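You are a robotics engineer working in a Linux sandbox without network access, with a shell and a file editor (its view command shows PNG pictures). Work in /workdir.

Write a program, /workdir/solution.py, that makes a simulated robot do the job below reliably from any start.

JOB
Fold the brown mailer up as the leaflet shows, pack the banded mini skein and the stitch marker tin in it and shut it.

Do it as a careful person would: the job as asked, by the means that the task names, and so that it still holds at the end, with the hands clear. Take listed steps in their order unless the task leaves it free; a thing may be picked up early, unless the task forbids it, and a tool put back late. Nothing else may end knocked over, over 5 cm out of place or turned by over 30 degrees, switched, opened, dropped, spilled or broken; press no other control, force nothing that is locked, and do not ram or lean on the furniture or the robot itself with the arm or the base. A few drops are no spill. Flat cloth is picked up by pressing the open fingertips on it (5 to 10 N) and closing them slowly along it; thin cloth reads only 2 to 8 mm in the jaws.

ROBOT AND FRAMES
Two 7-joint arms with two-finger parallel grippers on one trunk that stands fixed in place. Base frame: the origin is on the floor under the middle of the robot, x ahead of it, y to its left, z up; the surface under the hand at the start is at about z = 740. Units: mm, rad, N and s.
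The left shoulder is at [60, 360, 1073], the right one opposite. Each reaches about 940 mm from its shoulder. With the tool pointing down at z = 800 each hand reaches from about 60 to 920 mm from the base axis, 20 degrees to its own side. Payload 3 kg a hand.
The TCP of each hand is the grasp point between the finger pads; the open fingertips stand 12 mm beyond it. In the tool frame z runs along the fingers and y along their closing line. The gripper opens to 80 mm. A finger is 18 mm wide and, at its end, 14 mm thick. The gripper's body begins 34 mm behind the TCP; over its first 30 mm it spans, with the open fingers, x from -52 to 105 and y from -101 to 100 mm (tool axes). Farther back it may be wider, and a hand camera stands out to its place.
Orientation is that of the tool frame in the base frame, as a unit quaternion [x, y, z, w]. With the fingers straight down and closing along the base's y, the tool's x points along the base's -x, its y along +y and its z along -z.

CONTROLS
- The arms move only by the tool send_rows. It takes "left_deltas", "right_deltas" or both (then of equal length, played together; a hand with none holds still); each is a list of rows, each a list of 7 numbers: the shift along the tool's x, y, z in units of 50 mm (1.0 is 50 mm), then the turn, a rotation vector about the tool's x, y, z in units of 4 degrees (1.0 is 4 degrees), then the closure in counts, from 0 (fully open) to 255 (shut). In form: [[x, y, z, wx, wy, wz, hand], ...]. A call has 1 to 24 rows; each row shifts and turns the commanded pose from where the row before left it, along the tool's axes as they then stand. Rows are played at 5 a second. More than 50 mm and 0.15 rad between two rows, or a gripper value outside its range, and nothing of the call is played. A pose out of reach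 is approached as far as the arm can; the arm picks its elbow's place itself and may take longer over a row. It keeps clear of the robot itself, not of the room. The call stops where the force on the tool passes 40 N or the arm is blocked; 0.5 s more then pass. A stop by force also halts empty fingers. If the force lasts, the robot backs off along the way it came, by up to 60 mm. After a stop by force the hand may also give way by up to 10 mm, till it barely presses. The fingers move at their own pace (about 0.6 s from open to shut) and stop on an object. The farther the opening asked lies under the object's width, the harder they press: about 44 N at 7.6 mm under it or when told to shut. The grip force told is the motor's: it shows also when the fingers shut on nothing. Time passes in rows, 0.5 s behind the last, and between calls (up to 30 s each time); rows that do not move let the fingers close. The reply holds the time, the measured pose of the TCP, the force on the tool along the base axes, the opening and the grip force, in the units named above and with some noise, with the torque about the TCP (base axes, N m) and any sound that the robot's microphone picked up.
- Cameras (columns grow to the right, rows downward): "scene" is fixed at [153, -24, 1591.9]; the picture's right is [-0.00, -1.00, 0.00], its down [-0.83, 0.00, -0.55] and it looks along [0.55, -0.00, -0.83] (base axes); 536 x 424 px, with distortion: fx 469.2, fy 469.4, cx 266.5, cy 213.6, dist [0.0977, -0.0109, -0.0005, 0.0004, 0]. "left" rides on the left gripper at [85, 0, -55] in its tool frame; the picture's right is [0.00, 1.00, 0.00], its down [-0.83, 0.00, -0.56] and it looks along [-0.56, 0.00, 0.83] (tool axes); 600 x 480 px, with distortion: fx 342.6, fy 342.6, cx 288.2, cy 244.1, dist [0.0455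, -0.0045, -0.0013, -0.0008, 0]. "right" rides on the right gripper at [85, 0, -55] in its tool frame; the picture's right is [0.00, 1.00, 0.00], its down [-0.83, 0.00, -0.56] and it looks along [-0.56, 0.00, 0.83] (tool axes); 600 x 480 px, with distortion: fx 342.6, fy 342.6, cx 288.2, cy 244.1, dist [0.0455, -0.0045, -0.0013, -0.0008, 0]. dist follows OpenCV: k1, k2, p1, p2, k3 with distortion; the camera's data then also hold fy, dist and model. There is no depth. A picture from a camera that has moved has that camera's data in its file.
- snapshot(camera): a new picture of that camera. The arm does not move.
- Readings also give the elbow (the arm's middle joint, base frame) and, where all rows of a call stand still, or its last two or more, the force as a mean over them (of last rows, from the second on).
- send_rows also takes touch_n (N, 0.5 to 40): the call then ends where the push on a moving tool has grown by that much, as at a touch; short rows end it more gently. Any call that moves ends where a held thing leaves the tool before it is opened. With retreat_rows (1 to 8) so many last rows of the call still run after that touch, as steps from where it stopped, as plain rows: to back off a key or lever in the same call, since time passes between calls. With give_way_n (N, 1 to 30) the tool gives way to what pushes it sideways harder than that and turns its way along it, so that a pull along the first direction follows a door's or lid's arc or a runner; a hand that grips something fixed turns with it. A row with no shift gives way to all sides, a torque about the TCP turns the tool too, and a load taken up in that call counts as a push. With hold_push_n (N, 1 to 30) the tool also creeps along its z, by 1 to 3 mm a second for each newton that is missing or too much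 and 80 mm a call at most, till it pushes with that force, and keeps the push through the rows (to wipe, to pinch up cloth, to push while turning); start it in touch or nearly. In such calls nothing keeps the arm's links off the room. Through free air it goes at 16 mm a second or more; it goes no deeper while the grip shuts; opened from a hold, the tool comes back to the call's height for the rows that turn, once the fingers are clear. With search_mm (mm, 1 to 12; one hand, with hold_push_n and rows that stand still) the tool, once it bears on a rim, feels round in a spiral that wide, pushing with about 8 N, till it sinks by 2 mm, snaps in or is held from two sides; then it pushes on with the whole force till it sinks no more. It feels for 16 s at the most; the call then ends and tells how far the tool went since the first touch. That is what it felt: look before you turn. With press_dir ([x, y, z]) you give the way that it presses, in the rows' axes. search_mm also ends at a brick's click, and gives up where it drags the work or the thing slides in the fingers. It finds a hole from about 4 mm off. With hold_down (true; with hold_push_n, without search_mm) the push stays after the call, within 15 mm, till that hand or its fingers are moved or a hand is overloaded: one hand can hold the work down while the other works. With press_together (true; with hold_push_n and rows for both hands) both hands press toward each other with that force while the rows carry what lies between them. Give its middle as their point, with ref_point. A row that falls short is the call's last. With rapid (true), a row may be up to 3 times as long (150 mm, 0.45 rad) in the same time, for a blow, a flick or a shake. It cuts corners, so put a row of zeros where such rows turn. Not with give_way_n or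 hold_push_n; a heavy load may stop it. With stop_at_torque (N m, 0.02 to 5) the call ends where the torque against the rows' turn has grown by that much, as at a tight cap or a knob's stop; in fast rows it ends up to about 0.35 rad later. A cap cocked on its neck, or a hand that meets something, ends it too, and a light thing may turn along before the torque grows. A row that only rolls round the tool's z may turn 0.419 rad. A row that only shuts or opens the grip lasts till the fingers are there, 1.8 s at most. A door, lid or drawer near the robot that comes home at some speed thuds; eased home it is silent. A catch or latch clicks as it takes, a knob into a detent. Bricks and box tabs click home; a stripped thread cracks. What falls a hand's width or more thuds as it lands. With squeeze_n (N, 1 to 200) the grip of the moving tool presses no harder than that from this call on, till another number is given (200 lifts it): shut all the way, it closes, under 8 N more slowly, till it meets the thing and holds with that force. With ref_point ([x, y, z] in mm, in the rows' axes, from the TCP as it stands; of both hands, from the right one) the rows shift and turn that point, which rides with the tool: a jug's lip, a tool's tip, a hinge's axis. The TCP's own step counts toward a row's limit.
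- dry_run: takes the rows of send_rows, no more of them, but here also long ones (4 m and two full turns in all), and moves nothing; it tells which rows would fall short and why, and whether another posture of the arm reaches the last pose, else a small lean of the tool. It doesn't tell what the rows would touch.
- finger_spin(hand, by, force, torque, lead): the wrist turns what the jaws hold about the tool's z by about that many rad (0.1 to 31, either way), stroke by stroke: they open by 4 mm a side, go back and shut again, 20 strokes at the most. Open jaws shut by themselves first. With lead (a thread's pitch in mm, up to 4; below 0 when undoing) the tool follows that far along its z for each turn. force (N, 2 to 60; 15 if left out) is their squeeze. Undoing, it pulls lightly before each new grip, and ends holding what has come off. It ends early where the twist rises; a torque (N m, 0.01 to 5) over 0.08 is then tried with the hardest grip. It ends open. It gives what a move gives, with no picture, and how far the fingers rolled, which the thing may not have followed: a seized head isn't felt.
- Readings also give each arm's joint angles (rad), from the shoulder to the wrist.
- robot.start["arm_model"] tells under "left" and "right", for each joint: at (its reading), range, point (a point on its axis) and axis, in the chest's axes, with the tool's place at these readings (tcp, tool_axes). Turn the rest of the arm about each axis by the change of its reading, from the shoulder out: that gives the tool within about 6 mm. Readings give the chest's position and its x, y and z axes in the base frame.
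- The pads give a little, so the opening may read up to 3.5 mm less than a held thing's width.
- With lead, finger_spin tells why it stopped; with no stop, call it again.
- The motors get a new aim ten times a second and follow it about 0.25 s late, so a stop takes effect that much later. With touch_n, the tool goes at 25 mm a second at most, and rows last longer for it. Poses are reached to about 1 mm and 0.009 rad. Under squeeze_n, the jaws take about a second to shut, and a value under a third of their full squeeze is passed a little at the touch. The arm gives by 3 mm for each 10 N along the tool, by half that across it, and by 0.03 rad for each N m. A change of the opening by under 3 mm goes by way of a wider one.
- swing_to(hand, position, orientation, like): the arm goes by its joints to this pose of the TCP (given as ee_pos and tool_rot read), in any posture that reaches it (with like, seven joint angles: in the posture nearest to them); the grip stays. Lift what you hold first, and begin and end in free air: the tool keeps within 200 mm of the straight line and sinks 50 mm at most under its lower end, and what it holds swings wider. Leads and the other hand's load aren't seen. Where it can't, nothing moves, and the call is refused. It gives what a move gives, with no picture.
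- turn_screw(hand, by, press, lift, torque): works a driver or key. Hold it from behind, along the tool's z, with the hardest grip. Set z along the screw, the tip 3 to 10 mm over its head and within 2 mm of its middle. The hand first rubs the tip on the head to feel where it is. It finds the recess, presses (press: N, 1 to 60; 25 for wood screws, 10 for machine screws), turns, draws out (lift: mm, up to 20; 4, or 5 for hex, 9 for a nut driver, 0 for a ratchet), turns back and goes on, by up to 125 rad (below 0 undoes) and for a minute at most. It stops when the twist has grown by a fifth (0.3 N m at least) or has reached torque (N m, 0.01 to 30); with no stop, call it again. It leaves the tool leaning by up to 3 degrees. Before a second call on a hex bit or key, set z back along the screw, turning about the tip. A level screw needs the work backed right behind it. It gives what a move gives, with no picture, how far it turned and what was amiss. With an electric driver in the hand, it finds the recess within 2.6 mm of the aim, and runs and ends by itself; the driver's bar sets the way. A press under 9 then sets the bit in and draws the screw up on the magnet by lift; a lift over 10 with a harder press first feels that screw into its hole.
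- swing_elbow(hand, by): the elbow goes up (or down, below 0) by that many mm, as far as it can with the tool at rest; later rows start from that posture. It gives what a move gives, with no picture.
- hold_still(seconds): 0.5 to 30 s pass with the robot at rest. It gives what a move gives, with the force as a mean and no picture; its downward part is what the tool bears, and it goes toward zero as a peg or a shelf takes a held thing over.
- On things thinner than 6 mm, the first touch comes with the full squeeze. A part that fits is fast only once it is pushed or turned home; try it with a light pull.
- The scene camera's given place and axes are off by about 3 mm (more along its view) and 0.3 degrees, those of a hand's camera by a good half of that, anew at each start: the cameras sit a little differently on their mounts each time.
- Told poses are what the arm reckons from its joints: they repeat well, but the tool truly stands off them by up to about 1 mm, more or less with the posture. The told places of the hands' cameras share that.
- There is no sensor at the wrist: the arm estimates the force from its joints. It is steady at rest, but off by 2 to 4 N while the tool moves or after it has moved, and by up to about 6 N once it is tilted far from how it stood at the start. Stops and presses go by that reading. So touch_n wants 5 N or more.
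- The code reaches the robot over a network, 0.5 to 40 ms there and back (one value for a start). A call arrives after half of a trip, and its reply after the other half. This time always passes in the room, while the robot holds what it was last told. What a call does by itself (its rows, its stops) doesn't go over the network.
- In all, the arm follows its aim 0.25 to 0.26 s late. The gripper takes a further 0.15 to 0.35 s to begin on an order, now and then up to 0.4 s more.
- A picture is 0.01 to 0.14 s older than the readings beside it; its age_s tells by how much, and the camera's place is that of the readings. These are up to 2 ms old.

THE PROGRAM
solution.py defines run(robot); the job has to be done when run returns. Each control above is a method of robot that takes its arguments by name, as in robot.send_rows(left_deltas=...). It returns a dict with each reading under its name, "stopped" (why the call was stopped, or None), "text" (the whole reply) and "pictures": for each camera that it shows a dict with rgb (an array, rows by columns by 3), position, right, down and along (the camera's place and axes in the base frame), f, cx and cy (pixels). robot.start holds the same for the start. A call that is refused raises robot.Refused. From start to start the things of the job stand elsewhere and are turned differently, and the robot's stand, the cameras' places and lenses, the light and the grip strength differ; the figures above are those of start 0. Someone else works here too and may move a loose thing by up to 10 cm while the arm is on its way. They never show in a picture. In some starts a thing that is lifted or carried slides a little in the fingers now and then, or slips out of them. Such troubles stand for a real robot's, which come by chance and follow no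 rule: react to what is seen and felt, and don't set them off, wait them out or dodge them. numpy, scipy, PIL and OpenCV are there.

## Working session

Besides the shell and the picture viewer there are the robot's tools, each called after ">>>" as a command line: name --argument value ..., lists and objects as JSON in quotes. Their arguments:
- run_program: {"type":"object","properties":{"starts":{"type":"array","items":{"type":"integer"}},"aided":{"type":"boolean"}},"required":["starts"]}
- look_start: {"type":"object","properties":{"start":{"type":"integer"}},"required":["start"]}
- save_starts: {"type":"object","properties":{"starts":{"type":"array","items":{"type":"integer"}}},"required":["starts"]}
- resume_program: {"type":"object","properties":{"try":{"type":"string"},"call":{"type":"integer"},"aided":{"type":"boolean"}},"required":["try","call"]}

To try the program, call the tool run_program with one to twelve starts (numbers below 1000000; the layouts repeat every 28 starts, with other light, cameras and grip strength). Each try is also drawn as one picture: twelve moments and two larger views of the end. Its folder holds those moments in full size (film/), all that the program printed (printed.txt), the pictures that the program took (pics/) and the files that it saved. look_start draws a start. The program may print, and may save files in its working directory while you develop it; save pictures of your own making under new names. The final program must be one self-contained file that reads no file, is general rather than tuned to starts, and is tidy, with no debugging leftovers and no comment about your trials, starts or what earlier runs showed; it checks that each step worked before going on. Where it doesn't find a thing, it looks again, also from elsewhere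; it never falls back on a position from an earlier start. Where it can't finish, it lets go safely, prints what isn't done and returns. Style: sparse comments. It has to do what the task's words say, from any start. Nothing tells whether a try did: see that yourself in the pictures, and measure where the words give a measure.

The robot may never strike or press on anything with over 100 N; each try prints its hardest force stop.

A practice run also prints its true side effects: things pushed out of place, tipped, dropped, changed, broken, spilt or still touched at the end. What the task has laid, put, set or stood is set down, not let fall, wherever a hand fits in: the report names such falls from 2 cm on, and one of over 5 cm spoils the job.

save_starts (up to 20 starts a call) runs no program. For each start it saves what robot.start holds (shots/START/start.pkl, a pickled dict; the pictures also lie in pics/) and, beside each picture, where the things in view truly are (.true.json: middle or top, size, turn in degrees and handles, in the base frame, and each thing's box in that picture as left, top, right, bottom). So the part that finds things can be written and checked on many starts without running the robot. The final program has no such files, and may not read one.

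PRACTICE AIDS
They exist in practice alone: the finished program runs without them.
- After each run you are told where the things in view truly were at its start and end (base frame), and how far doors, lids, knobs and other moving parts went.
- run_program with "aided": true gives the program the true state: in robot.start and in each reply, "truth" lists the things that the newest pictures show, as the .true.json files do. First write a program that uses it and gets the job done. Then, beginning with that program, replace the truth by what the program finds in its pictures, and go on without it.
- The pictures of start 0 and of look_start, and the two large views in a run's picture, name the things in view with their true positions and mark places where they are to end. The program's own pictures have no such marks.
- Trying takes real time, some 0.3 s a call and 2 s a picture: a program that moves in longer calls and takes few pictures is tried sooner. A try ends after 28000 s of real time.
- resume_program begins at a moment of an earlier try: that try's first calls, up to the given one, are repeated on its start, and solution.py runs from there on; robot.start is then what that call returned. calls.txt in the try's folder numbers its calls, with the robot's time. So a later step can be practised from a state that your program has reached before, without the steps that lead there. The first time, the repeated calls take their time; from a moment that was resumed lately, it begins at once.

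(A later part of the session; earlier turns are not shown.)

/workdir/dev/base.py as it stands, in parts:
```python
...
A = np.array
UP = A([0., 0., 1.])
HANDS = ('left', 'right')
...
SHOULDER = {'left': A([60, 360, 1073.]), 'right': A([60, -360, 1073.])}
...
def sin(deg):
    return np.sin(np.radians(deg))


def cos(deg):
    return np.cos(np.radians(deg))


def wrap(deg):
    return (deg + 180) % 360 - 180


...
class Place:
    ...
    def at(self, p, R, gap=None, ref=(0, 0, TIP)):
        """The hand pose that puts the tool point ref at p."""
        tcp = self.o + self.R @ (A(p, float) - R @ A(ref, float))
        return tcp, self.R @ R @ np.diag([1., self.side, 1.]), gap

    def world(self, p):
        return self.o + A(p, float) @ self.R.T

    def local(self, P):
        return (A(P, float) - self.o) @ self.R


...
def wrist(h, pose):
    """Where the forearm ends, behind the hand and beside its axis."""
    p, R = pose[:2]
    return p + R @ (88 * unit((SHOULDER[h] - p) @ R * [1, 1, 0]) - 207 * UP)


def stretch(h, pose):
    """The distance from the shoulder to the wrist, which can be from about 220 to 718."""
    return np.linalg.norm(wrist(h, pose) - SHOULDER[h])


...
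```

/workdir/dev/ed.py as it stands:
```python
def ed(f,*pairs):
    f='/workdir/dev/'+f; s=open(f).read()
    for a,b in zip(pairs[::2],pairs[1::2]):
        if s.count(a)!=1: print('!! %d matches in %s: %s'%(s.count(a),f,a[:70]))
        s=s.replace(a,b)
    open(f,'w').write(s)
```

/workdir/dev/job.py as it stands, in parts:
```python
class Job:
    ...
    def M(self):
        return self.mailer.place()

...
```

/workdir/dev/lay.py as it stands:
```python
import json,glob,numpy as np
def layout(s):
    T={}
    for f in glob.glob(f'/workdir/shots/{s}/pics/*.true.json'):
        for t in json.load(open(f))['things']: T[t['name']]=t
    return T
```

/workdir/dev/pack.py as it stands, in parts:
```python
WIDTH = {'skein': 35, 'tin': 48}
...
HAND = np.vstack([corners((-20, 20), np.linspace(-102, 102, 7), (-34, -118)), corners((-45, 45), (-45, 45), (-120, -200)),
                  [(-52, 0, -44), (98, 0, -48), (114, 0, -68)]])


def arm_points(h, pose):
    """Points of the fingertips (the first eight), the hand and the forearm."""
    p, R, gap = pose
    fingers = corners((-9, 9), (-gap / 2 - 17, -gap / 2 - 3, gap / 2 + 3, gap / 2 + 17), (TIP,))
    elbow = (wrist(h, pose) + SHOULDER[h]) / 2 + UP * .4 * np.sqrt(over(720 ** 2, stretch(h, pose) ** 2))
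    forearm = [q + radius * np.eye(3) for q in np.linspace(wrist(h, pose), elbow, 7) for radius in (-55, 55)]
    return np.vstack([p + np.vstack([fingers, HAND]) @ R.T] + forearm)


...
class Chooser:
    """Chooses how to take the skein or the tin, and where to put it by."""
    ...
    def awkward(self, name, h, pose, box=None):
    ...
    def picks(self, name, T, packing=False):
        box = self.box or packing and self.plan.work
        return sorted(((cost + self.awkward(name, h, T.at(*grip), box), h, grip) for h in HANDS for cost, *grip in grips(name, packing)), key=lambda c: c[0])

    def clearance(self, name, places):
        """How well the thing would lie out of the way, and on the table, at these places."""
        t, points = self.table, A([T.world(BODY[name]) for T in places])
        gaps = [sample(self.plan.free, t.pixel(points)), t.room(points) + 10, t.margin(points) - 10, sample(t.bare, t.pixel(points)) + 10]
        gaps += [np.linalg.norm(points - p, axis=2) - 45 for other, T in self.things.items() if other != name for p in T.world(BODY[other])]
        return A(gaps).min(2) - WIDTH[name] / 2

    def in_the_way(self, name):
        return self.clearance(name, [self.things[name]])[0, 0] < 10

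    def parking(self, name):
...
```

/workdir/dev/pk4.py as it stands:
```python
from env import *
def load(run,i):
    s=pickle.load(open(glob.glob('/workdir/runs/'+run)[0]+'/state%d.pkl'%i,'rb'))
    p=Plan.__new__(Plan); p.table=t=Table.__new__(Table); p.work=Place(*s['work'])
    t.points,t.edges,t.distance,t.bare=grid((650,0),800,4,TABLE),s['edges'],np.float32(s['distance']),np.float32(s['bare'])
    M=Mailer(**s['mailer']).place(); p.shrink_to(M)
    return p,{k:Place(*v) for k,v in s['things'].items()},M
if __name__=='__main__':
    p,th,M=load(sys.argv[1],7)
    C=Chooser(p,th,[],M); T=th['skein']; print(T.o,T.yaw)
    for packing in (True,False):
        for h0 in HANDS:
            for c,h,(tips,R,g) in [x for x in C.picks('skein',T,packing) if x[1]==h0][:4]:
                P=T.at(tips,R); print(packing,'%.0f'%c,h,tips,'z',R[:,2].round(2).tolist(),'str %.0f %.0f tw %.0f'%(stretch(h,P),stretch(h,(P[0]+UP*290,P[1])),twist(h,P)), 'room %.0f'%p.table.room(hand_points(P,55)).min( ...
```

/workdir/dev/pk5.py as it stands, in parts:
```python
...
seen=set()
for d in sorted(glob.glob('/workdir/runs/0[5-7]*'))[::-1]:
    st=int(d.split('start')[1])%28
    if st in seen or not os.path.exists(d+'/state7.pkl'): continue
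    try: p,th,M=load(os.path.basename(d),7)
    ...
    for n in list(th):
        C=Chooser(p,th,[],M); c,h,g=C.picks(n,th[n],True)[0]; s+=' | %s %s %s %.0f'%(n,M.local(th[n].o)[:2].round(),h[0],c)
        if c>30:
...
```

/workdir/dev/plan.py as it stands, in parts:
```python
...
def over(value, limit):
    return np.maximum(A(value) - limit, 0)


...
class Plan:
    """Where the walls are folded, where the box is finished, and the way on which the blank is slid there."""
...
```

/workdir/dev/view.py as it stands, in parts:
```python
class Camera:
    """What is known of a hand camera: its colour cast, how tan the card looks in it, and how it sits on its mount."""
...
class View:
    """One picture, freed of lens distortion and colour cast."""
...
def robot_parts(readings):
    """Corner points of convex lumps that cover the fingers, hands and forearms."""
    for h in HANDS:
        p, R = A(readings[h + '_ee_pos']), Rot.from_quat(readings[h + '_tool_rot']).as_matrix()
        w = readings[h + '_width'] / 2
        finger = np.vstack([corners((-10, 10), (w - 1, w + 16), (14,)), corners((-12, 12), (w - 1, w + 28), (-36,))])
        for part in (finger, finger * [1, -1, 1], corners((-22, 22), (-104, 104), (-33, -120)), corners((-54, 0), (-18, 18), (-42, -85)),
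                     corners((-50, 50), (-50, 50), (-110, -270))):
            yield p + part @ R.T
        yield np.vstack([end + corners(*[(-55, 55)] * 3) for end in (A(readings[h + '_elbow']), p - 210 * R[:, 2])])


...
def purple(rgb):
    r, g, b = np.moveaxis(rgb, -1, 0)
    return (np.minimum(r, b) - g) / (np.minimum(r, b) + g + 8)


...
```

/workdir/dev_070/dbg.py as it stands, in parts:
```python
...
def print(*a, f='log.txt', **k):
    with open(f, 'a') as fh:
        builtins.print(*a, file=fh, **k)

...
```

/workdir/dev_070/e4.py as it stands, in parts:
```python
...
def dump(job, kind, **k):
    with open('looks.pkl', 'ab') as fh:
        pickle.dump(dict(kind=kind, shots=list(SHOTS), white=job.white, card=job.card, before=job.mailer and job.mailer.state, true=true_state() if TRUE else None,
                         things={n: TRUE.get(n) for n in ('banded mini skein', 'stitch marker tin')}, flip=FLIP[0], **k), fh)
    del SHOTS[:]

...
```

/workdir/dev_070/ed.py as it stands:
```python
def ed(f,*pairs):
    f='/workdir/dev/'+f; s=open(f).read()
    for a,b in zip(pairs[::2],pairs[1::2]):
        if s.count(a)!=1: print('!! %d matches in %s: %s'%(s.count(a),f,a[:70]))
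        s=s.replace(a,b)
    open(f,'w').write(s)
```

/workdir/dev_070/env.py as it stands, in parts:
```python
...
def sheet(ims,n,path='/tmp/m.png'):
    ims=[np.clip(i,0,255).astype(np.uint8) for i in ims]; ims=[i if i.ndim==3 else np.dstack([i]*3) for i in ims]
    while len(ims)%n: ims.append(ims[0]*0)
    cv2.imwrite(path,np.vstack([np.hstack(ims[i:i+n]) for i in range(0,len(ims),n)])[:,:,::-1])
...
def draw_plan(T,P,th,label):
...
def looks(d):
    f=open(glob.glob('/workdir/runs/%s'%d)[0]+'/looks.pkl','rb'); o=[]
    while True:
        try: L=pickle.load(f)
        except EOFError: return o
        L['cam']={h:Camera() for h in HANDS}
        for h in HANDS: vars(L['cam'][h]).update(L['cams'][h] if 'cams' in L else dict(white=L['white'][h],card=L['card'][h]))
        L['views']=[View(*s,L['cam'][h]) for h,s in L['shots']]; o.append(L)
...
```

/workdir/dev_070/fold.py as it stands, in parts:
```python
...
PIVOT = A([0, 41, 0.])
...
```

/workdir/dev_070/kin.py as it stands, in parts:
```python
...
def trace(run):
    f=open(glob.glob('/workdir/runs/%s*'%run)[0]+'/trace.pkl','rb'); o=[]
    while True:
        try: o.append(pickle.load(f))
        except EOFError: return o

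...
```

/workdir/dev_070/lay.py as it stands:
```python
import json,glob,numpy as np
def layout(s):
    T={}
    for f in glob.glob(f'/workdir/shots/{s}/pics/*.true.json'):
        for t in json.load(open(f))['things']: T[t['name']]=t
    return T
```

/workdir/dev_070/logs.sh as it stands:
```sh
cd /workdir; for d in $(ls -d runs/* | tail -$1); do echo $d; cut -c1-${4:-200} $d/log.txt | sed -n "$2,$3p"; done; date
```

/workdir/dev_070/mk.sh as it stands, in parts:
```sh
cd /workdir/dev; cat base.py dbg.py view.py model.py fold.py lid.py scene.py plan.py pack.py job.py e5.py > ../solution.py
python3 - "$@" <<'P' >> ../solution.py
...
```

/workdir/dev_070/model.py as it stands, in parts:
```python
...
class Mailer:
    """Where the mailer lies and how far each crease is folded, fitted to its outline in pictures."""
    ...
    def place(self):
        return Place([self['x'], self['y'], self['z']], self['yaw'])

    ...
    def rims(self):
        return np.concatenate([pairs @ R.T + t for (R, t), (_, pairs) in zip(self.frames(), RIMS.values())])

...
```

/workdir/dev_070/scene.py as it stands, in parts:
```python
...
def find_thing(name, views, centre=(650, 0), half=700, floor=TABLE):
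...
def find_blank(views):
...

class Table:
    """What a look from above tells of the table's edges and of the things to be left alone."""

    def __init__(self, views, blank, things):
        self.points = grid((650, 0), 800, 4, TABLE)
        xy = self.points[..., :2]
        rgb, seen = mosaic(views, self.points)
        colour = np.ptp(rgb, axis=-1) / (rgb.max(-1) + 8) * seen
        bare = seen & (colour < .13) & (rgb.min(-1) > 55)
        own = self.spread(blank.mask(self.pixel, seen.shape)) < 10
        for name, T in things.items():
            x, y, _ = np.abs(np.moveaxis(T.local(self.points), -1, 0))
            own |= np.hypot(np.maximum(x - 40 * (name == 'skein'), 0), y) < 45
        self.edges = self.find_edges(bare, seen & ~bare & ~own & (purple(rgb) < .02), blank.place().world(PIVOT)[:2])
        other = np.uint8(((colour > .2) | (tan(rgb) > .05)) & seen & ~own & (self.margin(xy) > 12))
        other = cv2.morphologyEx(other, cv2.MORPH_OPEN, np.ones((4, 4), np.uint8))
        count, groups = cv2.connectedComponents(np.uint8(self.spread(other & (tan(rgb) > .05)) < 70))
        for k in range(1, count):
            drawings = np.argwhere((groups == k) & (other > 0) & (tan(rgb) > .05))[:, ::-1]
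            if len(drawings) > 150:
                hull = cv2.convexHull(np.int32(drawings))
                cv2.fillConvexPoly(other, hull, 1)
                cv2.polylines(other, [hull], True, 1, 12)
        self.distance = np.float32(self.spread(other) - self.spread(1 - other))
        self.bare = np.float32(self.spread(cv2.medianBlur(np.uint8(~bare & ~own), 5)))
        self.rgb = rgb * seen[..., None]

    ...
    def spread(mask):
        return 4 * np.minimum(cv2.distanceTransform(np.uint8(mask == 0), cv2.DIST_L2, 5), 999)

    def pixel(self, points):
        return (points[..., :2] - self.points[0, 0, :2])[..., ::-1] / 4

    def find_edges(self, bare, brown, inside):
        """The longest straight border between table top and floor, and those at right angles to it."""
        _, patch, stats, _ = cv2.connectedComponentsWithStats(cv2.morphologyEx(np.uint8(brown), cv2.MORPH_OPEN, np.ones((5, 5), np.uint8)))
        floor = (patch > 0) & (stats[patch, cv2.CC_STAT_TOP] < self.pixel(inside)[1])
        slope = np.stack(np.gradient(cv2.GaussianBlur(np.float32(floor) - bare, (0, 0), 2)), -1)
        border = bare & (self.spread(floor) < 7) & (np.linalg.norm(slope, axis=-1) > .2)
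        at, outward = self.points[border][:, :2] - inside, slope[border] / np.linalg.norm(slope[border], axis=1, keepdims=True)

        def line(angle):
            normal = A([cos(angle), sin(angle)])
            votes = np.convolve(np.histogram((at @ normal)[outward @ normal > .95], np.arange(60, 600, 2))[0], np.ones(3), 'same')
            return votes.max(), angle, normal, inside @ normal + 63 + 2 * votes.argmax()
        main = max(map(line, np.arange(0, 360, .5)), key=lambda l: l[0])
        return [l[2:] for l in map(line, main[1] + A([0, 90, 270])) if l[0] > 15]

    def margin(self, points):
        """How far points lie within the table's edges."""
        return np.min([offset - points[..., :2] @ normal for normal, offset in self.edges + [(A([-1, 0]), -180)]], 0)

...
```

```bash
cd /workdir/dev; cat > pk6.py <<'E'
from pk4 import *
import re
for d in sorted(glob.glob('/workdir/runs/06[0-9]*')+glob.glob('/workdir/runs/07*')):
    b=os.path.basename(d)
    if not os.path.exists(d+'/state7.pkl'): continue
    s=pickle.load(open(d+'/state7.pkl','rb')); m=Mailer(**s['mailer']); M=m.place(); T=trace(b); fl=A([1,s['mirror'],1])
    P=m.rims()[:,0]; txt=open(d+'/log.txt').read(); txt=txt[txt.index('STEP 7'):]; best=(999,)
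    for n,h in re.findall(r'^(\d+) \d+s (?:take|set_down) ([lr])\(',txt,re.M):
        h={'l':'left','r':'right'}[h]; r=T[int(n)]; p=A(r[h+'_ee_pos']); R=Rot.from_quat(r[h+'_tool_rot']).as_matrix()
        if np.abs(M.local(p*fl)[:2]).max()<110: continue
        w=wrist(h,(p,R)); e=A(r[h+'_elbow']); em=(w+SHOULDER[h])/2+UP*.4*np.sqrt(over(720**2,stretch(h,(p,R))**2))
        L=np.linspace(w,e,20)*fl; D=np.linalg.norm(L[:,None]-P,axis=2); i,j=np.unravel_index(D.argmin(),D.shape)
        Dm=np.linalg.norm((np.linspace(w,em,20)*fl)[:,None]-P,axis=2).min()
        best=min(best,(round(D.min()),round(Dm),n,h,int(i),M.local(P[j]).round().tolist(),M.local(L[i]).round().tolist(),(e-em).round().tolist()))
    if best[0]<150: print(b,best)
E
python3 pk6.py
```

```text
061_start12 (132, 128, '274', 'right', 3, [76.0, 61.0, 213.0], [175.0, 132.0, 266.0], [-5.0, -14.0, 39.0])
062_start13 (137, 137, '295', 'right', 0, [137.0, 65.0, 146.0], [246.0, 74.0, 228.0], [6.0, -11.0, 54.0])
062_start15 (125, 125, '284', 'right', 0, [137.0, 65.0, 146.0], [230.0, 73.0, 229.0], [5.0, -25.0, 52.0])
062_start16 (114, 114, '323', 'right', 0, [137.0, 67.0, 146.0], [214.0, 84.0, 228.0], [6.0, -8.0, 53.0])
062_start20 (116, 116, '292', 'right', 0, [137.0, 68.0, 145.0], [216.0, 87.0, 228.0], [5.0, -8.0, 52.0])
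062_start21 (44, 48, '323', 'left', 3, [-69.0, 62.0, 225.0], [-96.0, 73.0, 258.0], [19.0, 66.0, 17.0])
064_start18 (121, 120, '81', 'right', 0, [137.0, 64.0, 146.0], [168.0, 146.0, 229.0], [-1.0, -36.0, 43.0])
065_start21 (87, 87, '283', 'left', 2, [-69.0, 70.0, 225.0], [-108.0, 83.0, 301.0], [-2.0, 49.0, 26.0])
065_start22 (101, 101, '284', 'right', 0, [137.0, 67.0, 145.0], [187.0, 96.0, 228.0], [5.0, -13.0, 51.0])
065_start23 (145, 137, '292', 'right', 5, [72.0, 59.0, 222.0], [180.0, 136.0, 282.0], [-10.0, -20.0, 31.0])
065_start26 (128, 123, '305', 'right', 2, [76.0, 57.0, 214.0], [172.0, 131.0, 256.0], [-3.0, -19.0, 43.0])
071_start0 (135, 135, '285', 'right', 0, [137.0, 63.0, 146.0], [243.0, 76.0, 229.0], [8.0, -18.0, 53.0])
071_start6 (111, 103, '269', 'right', 7, [72.0, 69.0, 222.0], [144.0, 124.0, 286.0], [-17.0, -18.0, 22.0])
071_start8 (44, 45, '281', 'left', 3, [-69.0, 64.0, 225.0], [-93.0, 79.0, 258.0], [12.0, 54.0, 22.0])
072_start7 (143, 145, '39', 'left', 2, [-139.0, 65.0, 143.0], [-259.0, 122.0, 197.0], [-29.0, -2.0, 9.0])
073_start7 (94, 94, '16', 'left', 0, [-139.0, 65.0, 143.0], [-206.0, 116.0, 184.0], [-11.0, 2.0, 25.0])
```

```bash
cd /workdir/dev; python3 - <<'E'
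from ed import ed
ed('pack.py', '''    forearm = [q + radius * np.eye(3) for q in np.linspace(wrist(h, pose), elbow, 7) for radius in (-55, 55)]
    return np.vstack([p + np.vstack([fingers, HAND]) @ R.T] + forearm)
''','''    return np.vstack([p + np.vstack([fingers, HAND]) @ R.T] + [q + FOREARM for q in np.linspace(wrist(h, pose), elbow, 7)])
''', '''(114, 0, -68)]])
''', '''(114, 0, -68)]])
FOREARM = A([(0, 0, -55)] + [(105 * cos(t), 105 * sin(t), -35) for t in range(0, 360, 45)])
''', '''        return self.clearance(name, [self.things[name]])[0, 0] < 10
''', '''        T = self.things[name]
        return self.clearance(name, [T])[0, 0] < 10 or self.picks(name, T, True)[0][0] > 30
''')
ed('pack.py', 'def in_the_way', 'def badly_placed'); ed('job.py', 'in_the_way', 'badly_placed')
E
cat > pk7.py <<'E'
from env import *
seen=set(); ims=[]
for d in sorted(glob.glob('/workdir/runs/0[5-7]*'))[::-1]:
    st=int(d.split('start')[1])%28
    if st in seen or st%2!=int(sys.argv[1]) or not os.path.exists(d+'/state0.pkl') or 'CAL' not in open(d+'/log.txt').read(): continue
    c='/tmp/plan%d.pkl'%st
    if not os.path.exists(c):
        s=pickle.load(open(d+'/state0.pkl','rb')); f=open(d+'/looks.pkl','rb'); L=pickle.load(f); cam={h:Camera() for h in HANDS}
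        for h in HANDS: vars(cam[h]).update(L['cams'][h])
        sh=L['shots']; sh=sh[len(sh)//2:] if s['mirror']<0 else sh
        V=[View(*x,cam[h]) for h,x in sh]; m=find_blank(V); th={n:find_thing(n,V) for n in WIDTH}
        if not all(th.values()): print(st,'missing'); continue
        pickle.dump((Plan(Table(V,m,th),m.place(),(1,)),th),open(c,'wb'))
    p,th=pickle.load(open(c,'rb')); M=p.work
    seen.add(st); s='%d'%st
    for n in list(th):
        C=Chooser(p,th,[],None); c,h,g=C.picks(n,th[n],True)[0]; s+=' | %s %s %s %.0f'%(n,M.local(th[n].o)[:2].round(),h[0],c)
        if C.badly_placed(n):
            t=time.time(); c=C.picks(n,th[n])[0][0]; h,g,P=C.parking(n); s+=' -> %s %.0f to %s %.0f / %.0f clr %.0f (%.0fs)'%(h[0],c,M.local(P.o)[:2].round(),C.awkward(n,h,P.at(*g)),C.picks(n,P,True)[0][0],C.clearance(n,[P]).min(),time.time()-t); th[n]=P
    print(s.replace('. ',' ').replace('.]',']'))
E
(python3 pk7.py 0 & python3 pk7.py 1; wait) | sort -n
```

```text
0 | skein [-356  303] l 120 -> l 28 to [-362  274] 5 / 12 clr 53 (1s) | tin [138   0] r 153 -> r 2 to [235 164] 1 / 1 clr 47 (0s)
1 | skein [-421  313] l 10 | tin [101  53] r 285 -> r 1 to [247 166] 1 / 0 clr 45 (0s)
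2 | skein [-301  254] l 10 | tin [ 135 -115] r 19 -> r 18 to [275 170] 1 / 1 clr 52 (0s)
3 | skein [-407  -28] l 10 | tin [111 169] r 159 -> r 1 to [144 297] 3 / 17 clr 46 (0s)
4 | skein [290 -85] r 86 -> r 8 to [247 198] 2 / 10 clr 51 (1s) | tin [-361  -49] l 2 -> l 2 to [-342  -95] 3 / 3 clr 41 (0s)
5 | skein [-417  237] l 51 -> l 7 to [-397  237] 4 / 9 clr 62 (0s) | tin [  60 -120] r 5 -> r 4 to [343 147] 1 / 0 clr 49 (0s)
6 | skein [-393 -193] l 9 | tin [80 62] r 307 -> r 1 to [153 347] 4 / 7 clr 37 (1s)
7 | skein [-269  346] l 529 -> l 28 to [-322  280] 5 / 11 clr 49 (1s) | tin [ 204 -106] r 31 -> r 29 to [327 145] 0 / 0 clr 49 (0s)
8 | skein [429 132] r 8 | tin [-39  33] r 360 -> r 1 to [-181  170] 3 / 6 clr 52 (0s)
9 | skein [-393   71] l 9 -> l 2 to [-430   71] 1 / 9 clr 49 (1s) | tin [185 -54] r 4 -> r 4 to [154 282] 5 / 3 clr 24 (1s)
10 | skein [427 -26] r 7 | tin [-143 -133] r 2 -> r 2 to [-144 -212] 3 / 2 clr 28 (0s)
11 | skein [-439  219] l 8 | tin [ 186 -111] r 32 -> r 30 to [329 129] 1 / 0 clr 40 (0s)
12 | skein [-325 -165] l 8 | tin [203 -42] r 3 -> r 3 to [128 295] 3 / 10 clr 48 (0s)
13 | skein [-414  280] l 18 | tin [ 35 -90] r 53 -> r 3 to [243 165] 1 / 0 clr 48 (0s)
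14 | skein [-422  171] l 7 | tin [180  68] r 61 -> r 1 to [-328  -80] 27 / 2 clr 26 (1s)
15 | skein [-258  290] r 307 -> l 26 to [-399  253] 5 / 11 clr 51 (1s) | tin [101  43] r 294 -> r 1 to [227 163] 1 / 1 clr 45 (0s)
16 | skein [-444  236] l 8 | tin [ 89 -67] r 64 -> r 3 to [209 177] 1 / 1 clr 52 (0s)
17 | skein [-226  319] l 11 | tin [ 131 -167] l 28 -> l 28 to [-275  173] 4 / 3 clr 54 (0s)
18 | skein [-420   82] l 8 | tin [182 -39] r 4 -> r 4 to [162 283] 3 / 3 clr 37 (1s)
19 | skein [-309   92] l 6 -> l 1 to [-119  -15] 4 / 7 clr -18 (1s) | tin [  91 -143] r 22 -> r 20 to [275 170] 1 / 1 clr 48 (0s)
20 | skein [-408  320] l 14 | tin [ 100 -120] r 9 -> r 7 to [209 177] 1 / 1 clr 58 (0s)
21 | skein [498 -40] r 10 | tin [-177   89] l 63 -> r 2 to [-181  170] 3 / 6 clr 52 (0s)
22 | skein [-448 -116] l 10 | tin [192   5] r 3 -> r 3 to [154 282] 3 / 3 clr 32 (2s)
23 | skein [-435   71] l 8 | tin [145  41] r 186 -> r 2 to [136 296] 3 / 13 clr 37 (0s)
24 | skein [-273  291] l 157 -> l 20 to [-137   -1] 0 / 6 clr -18 (2s) | tin [ 199 -158] l 36 -> l 36 to [ 166 -201] 31 / 31 clr 18 (0s)
25 | skein [-446  279] l 11 | tin [190  62] r 61 -> r 1 to [247 166] 1 / 0 clr 47 (0s)
26 | skein [-461  -11] l 78 -> l 2 to [-470   65] 1 / 8 clr 54 (1s) | tin [171 -44] r 4 -> r 4 to [144 297] 3 / 17 clr 47 (1s)
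27 | skein [-337  249] l 8 | tin [  58 -172] l 20 -> l 19 to [  71 -214] 20 / 20 clr 20 (0s)
```

```bash
cd /workdir/dev; python3 - <<'E'
from env import *
import env
import __main__
for k in ('Plan','Table','Place'): setattr(__main__,k,getattr(env,k))
ims=[]
for st in (19,24,14,9):
    p,th=pickle.load(open('/tmp/plan%d.pkl'%st,'rb')); im=draw_plan(p.table,p,th,str(st)); ims.append(cv2.resize(im,None,fx=1.7,fy=1.7))
sheet(ims,2)
E
ls -d ../runs/*start19
```

```text
../runs/054_start19
../runs/062_start19
```

View /tmp/m.png

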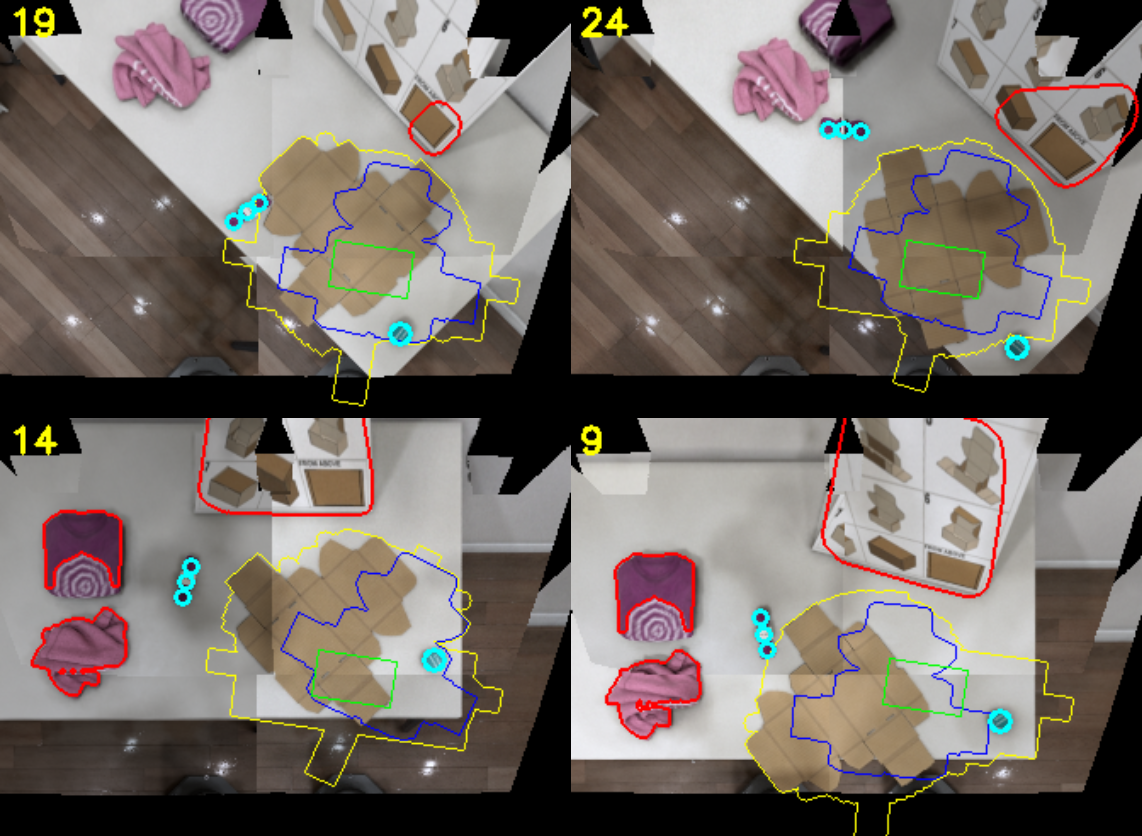

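```bash
cd /workdir/dev; cat > ed1.py <<'E'
from env import *
for d in sorted(glob.glob('/workdir/runs/0[5-9]*'),key=lambda d:int(d.split('start')[1])%28):
    if not os.path.exists(d+'/state0.pkl') or 'CAL' not in open(d+'/log.txt').read(): continue
    s=pickle.load(open(d+'/state0.pkl','rb'))
    print(os.path.basename(d),s['mirror'],' '.join('(%.0f %.0f)'%(np.degrees(np.arctan2(n[1],n[0])),o) for n,o in s['edges']),end=' ; ')
E
python3 ed1.py
```

```text
071_start0 1 (135 -231) (-135 -80) ; 060_start1 1 (135 -229) (-135 -127) ; 071_start1 1 (135 -228) (-135 -127) ; 060_start2 1 (135 -228) (-135 -29) (45 407) ; 071_start2 1 (135 -226) (-135 -29) (45 407) ; 059_start3 1 (180 -377) (-90 416) ; 061_start4 -1 (180 -278) (90 320) ; 060_start4 -1 (180 -278) (90 320) ; 061_start5 1 (135 -278) (-135 22) ; 060_start5 1 (135 -278) (-135 21) ; 060_start6 1 (-180 -278) (-89 427) ; 071_start6 1 (180 -278) (-90 421) ; 071_start7 1 (136 -331) (-135 24) ; 071_start8 -1 (180 -278) (90 77) ; 060_start8 -1 (180 -278) (90 76) ; 059_start9 1 (180 -326) (-90 368) ; 059_start10 -1 (90 77) ; 061_start11 1 (136 -282) (-135 25) ; 061_start12 1 (180 -279) (-90 320) ; 062_start13 1 (135 -231) (-135 -32) ; 059_start14 1 (180 -421) (-90 363) ; 065_start14 1 (180 -421) (-90 363) ; 062_start15 1 (135 -281) (-135 -27) ; 062_start16 1 (135 -279) (-135 -29) ; 062_start17 1 (135 -324) (-135 16) ; 062_start18 1 (180 -279) (-90 421) ; 062_start19 1 (135 -273) (-135 -30) (45 404) ; 062_start20 1 (136 -284) (-135 -30) ; 062_start21 -1 (180 -278) (90 76) ; 065_start21 -1 (180 -278) (90 76) ; 065_start22 1 (180 -330) (-90 368) ; 065_start23 1 (180 -325) (-90 372) ; 071_start24 1 (135 -327) (-135 70) ; 071_start25 1 (135 -232) (-135 -132) ; 065_start25 1 (134 -224) (-136 -134) ; 065_start26 1 (180 -279) (-90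 415) ; 065_start27 1 (135 -277) (-135 17) (45 403) ; 
```

```bash
cd /workdir/dev; python3 - <<'E'
from ed import ed
ed('scene.py', '''        self.edges = self.find_edges(bare, seen & ~bare & ~own & (purple(rgb) < .02), blank.place().world(PIVOT)[:2])
''', '''        top = bare & (patches(bare | own)[..., cv2.CC_STAT_AREA] > 3000)
        self.edges = self.find_edges(top, seen & ~bare & ~own & (purple(rgb) < .02), blank.place().world(PIVOT)[:2])
''', '''        _, patch, stats, _ = cv2.connectedComponentsWithStats(cv2.morphologyEx(np.uint8(brown), cv2.MORPH_OPEN, np.ones((5, 5), np.uint8)))
        floor = (patch > 0) & (stats[patch, cv2.CC_STAT_TOP] < self.pixel(inside)[1])
        slope = np.stack(np.gradient(cv2.GaussianBlur(np.float32(floor) - bare, (0, 0), 2)), -1)
        border = bare & (self.spread(floor) < 7)''', '''        floor = patches(brown)[..., cv2.CC_STAT_TOP] < self.pixel(inside)[1]
        slope = np.stack(np.gradient(cv2.GaussianBlur(np.float32(floor) - top, (0, 0), 2)), -1)
        border = top & (self.spread(floor) < 7)''', "def find_edges(self, bare,", "def find_edges(self, top,",
'''class Table:''', '''def patches(mask):
    """The measures of the connected patch that each pixel lies in; not a number outside all patches."""
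    _, patch, stats, _ = cv2.connectedComponentsWithStats(cv2.morphologyEx(np.uint8(mask), cv2.MORPH_OPEN, np.ones((5, 5), np.uint8)))
    return np.where(patch[..., None] > 0, stats[patch], np.nan)


class Table:''')
E
cat > ed2.py <<'E'
from env import *
import env
src=open('scene.py').read().replace("        return [l[2:] for l in map(line, main[1] + A([0, 90, 270])) if l[0] > 15]","        self.votes=[(int(l[0]),round(wrap(l[1])),round(l[3])) for l in map(line, main[1] + A([0, 90, 270]))]\n        return [l[2:] for l in map(line, main[1] + A([0, 90, 270])) if l[0] > 15]")
exec(src,vars(env))
for i,d in enumerate(sorted(glob.glob('/workdir/runs/'+sys.argv[2]),key=lambda d:int(d.split('start')[1])%28)):
    if i%2!=int(sys.argv[1]) or not os.path.exists(d+'/state0.pkl') or 'CAL' not in open(d+'/log.txt').read(): continue
    s=pickle.load(open(d+'/state0.pkl','rb')); f=open(d+'/looks.pkl','rb'); L=pickle.load(f); cam={h:Camera() for h in HANDS}
    for h in HANDS: vars(cam[h]).update(L['cams'][h])
    sh=L['shots']; sh=sh[len(sh)//2:] if s['mirror']<0 else sh
    V=[View(*x,cam[h]) for h,x in sh]; m=find_blank(V); th={n:find_thing(n,V) for n in WIDTH}
    T=env.Table(V,m,th); st=int(d.split('start')[1])
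    print(st%28,os.path.basename(d)[:3],T.votes)
    im=T.rgb.copy(); im[np.abs(T.distance)<5]=(255,0,0); im[np.abs(T.margin(T.points))<3]=(0,255,0); im=im[::-1,::-1][70:-60,10:-10].copy(); cv2.putText(im,str(st),(5,25),0,.9,(255,255,0),2)
    cv2.imwrite('/tmp/tab_%02d.png'%(st%28),cv2.resize(im,None,fx=.65,fy=.65,interpolation=cv2.INTER_AREA)[:,:,::-1])
E
(python3 ed2.py 0 '0[5-7]*' & python3 ed2.py 1 '0[5-7]*'; wait) | sort -n | tr -d ',' | paste - - ; python3 -c "
from env import *
sheet([cv2.imread(f)[:,:,::-1] for f in sorted(glob.glob('/tmp/tab_*.png'))],5)"
```

```text
0 071 [(199 135 -231) (84 -135 -80) (0 45 454)]	1 060 [(210 135 -229) (135 -135 -127) (0 45 571)]
1 071 [(210 135 -228) (130 -135 -127) (0 45 571)]	2 060 [(227 135 -228) (75 -135 -29) (0 45 345)]
2 071 [(229 135 -226) (75 -135 -29) (0 45 345)]	3 059 [(276 -180 -377) (100 -90 416) (0 90 20)]
4 060 [(191 -180 -278) (0 -90 146) (110 90 320)]	4 061 [(189 -180 -278) (0 -90 146) (108 90 320)]
5 060 [(172 135 -278) (68 -135 21) (0 45 479)]	5 061 [(175 135 -278) (68 -135 22) (0 45 478)]
6 060 [(164 -180 -278) (107 -90 427) (0 90 41)]	6 071 [(181 -180 -278) (110 -90 421) (0 90 45)]
7 071 [(248 136 -331) (57 -134 24) (0 46 380)]	8 060 [(153 -180 -282) (0 -90 400) (102 90 76)]
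8 071 [(151 -180 -282) (0 -90 399) (111 90 77)]	9 059 [(166 -180 -330) (107 -90 368) (0 90 140)]
10 059 [(112 90 77) (0 -180 -383) (0 0 509)]	11 061 [(147 135 -276) (69 -135 21) (0 45 497)]
12 061 [(177 -180 -283) (110 -90 320) (0 90 58)]	13 062 [(212 135 -231) (80 -135 -32) (0 45 550)]
14 059 [(270 -180 -421) (93 -90 363) (0 90 27)]	14 065 [(269 -180 -421) (93 -90 363) (0 90 27)]
15 062 [(246 135 -281) (85 -135 -27) (0 45 445)]	16 062 [(244 135 -279) (87 -135 -29) (0 45 473)]
17 062 [(215 135 -324) (75 -135 16) (0 45 346)]	18 062 [(174 -180 -279) (115 -90 421) (0 90 -31)]
19 062 [(186 135 -273) (86 -135 -30) (0 45 402)]	20 062 [(224 136 -284) (87 -134 -30) (0 46 498)]
21 062 [(157 180 -281) (0 -90 400) (110 90 80)]	21 065 [(158 180 -281) (0 -90 400) (111 90 80)]
22 065 [(216 -180 -330) (108 -90 368) (0 90 128)]	23 065 [(252 -180 -325) (107 -90 372) (0 90 134)]
24 071 [(214 135 -328) (57 -135 70) (0 45 352)]	25 065 [(199 134 -224) (95 -136 -134) (0 44 540)]
25 071 [(196 134 -224) (99 -136 -134) (0 44 540)]	26 065 [(199 -180 -279) (102 -90 415) (0 90 61)]
27 065 [(231 135 -277) (69 -135 17) (0 45 381)]	[ WARN:0@2.023] global loadsave.cpp:1063 imwrite_ Unsupported depth image for selected encoder is fallbacked to CV_8U.
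[ WARN:0@2.066] global loadsave.cpp:1063 imwrite_ Unsupported depth image for selected encoder is fallbacked to CV_8U.
```

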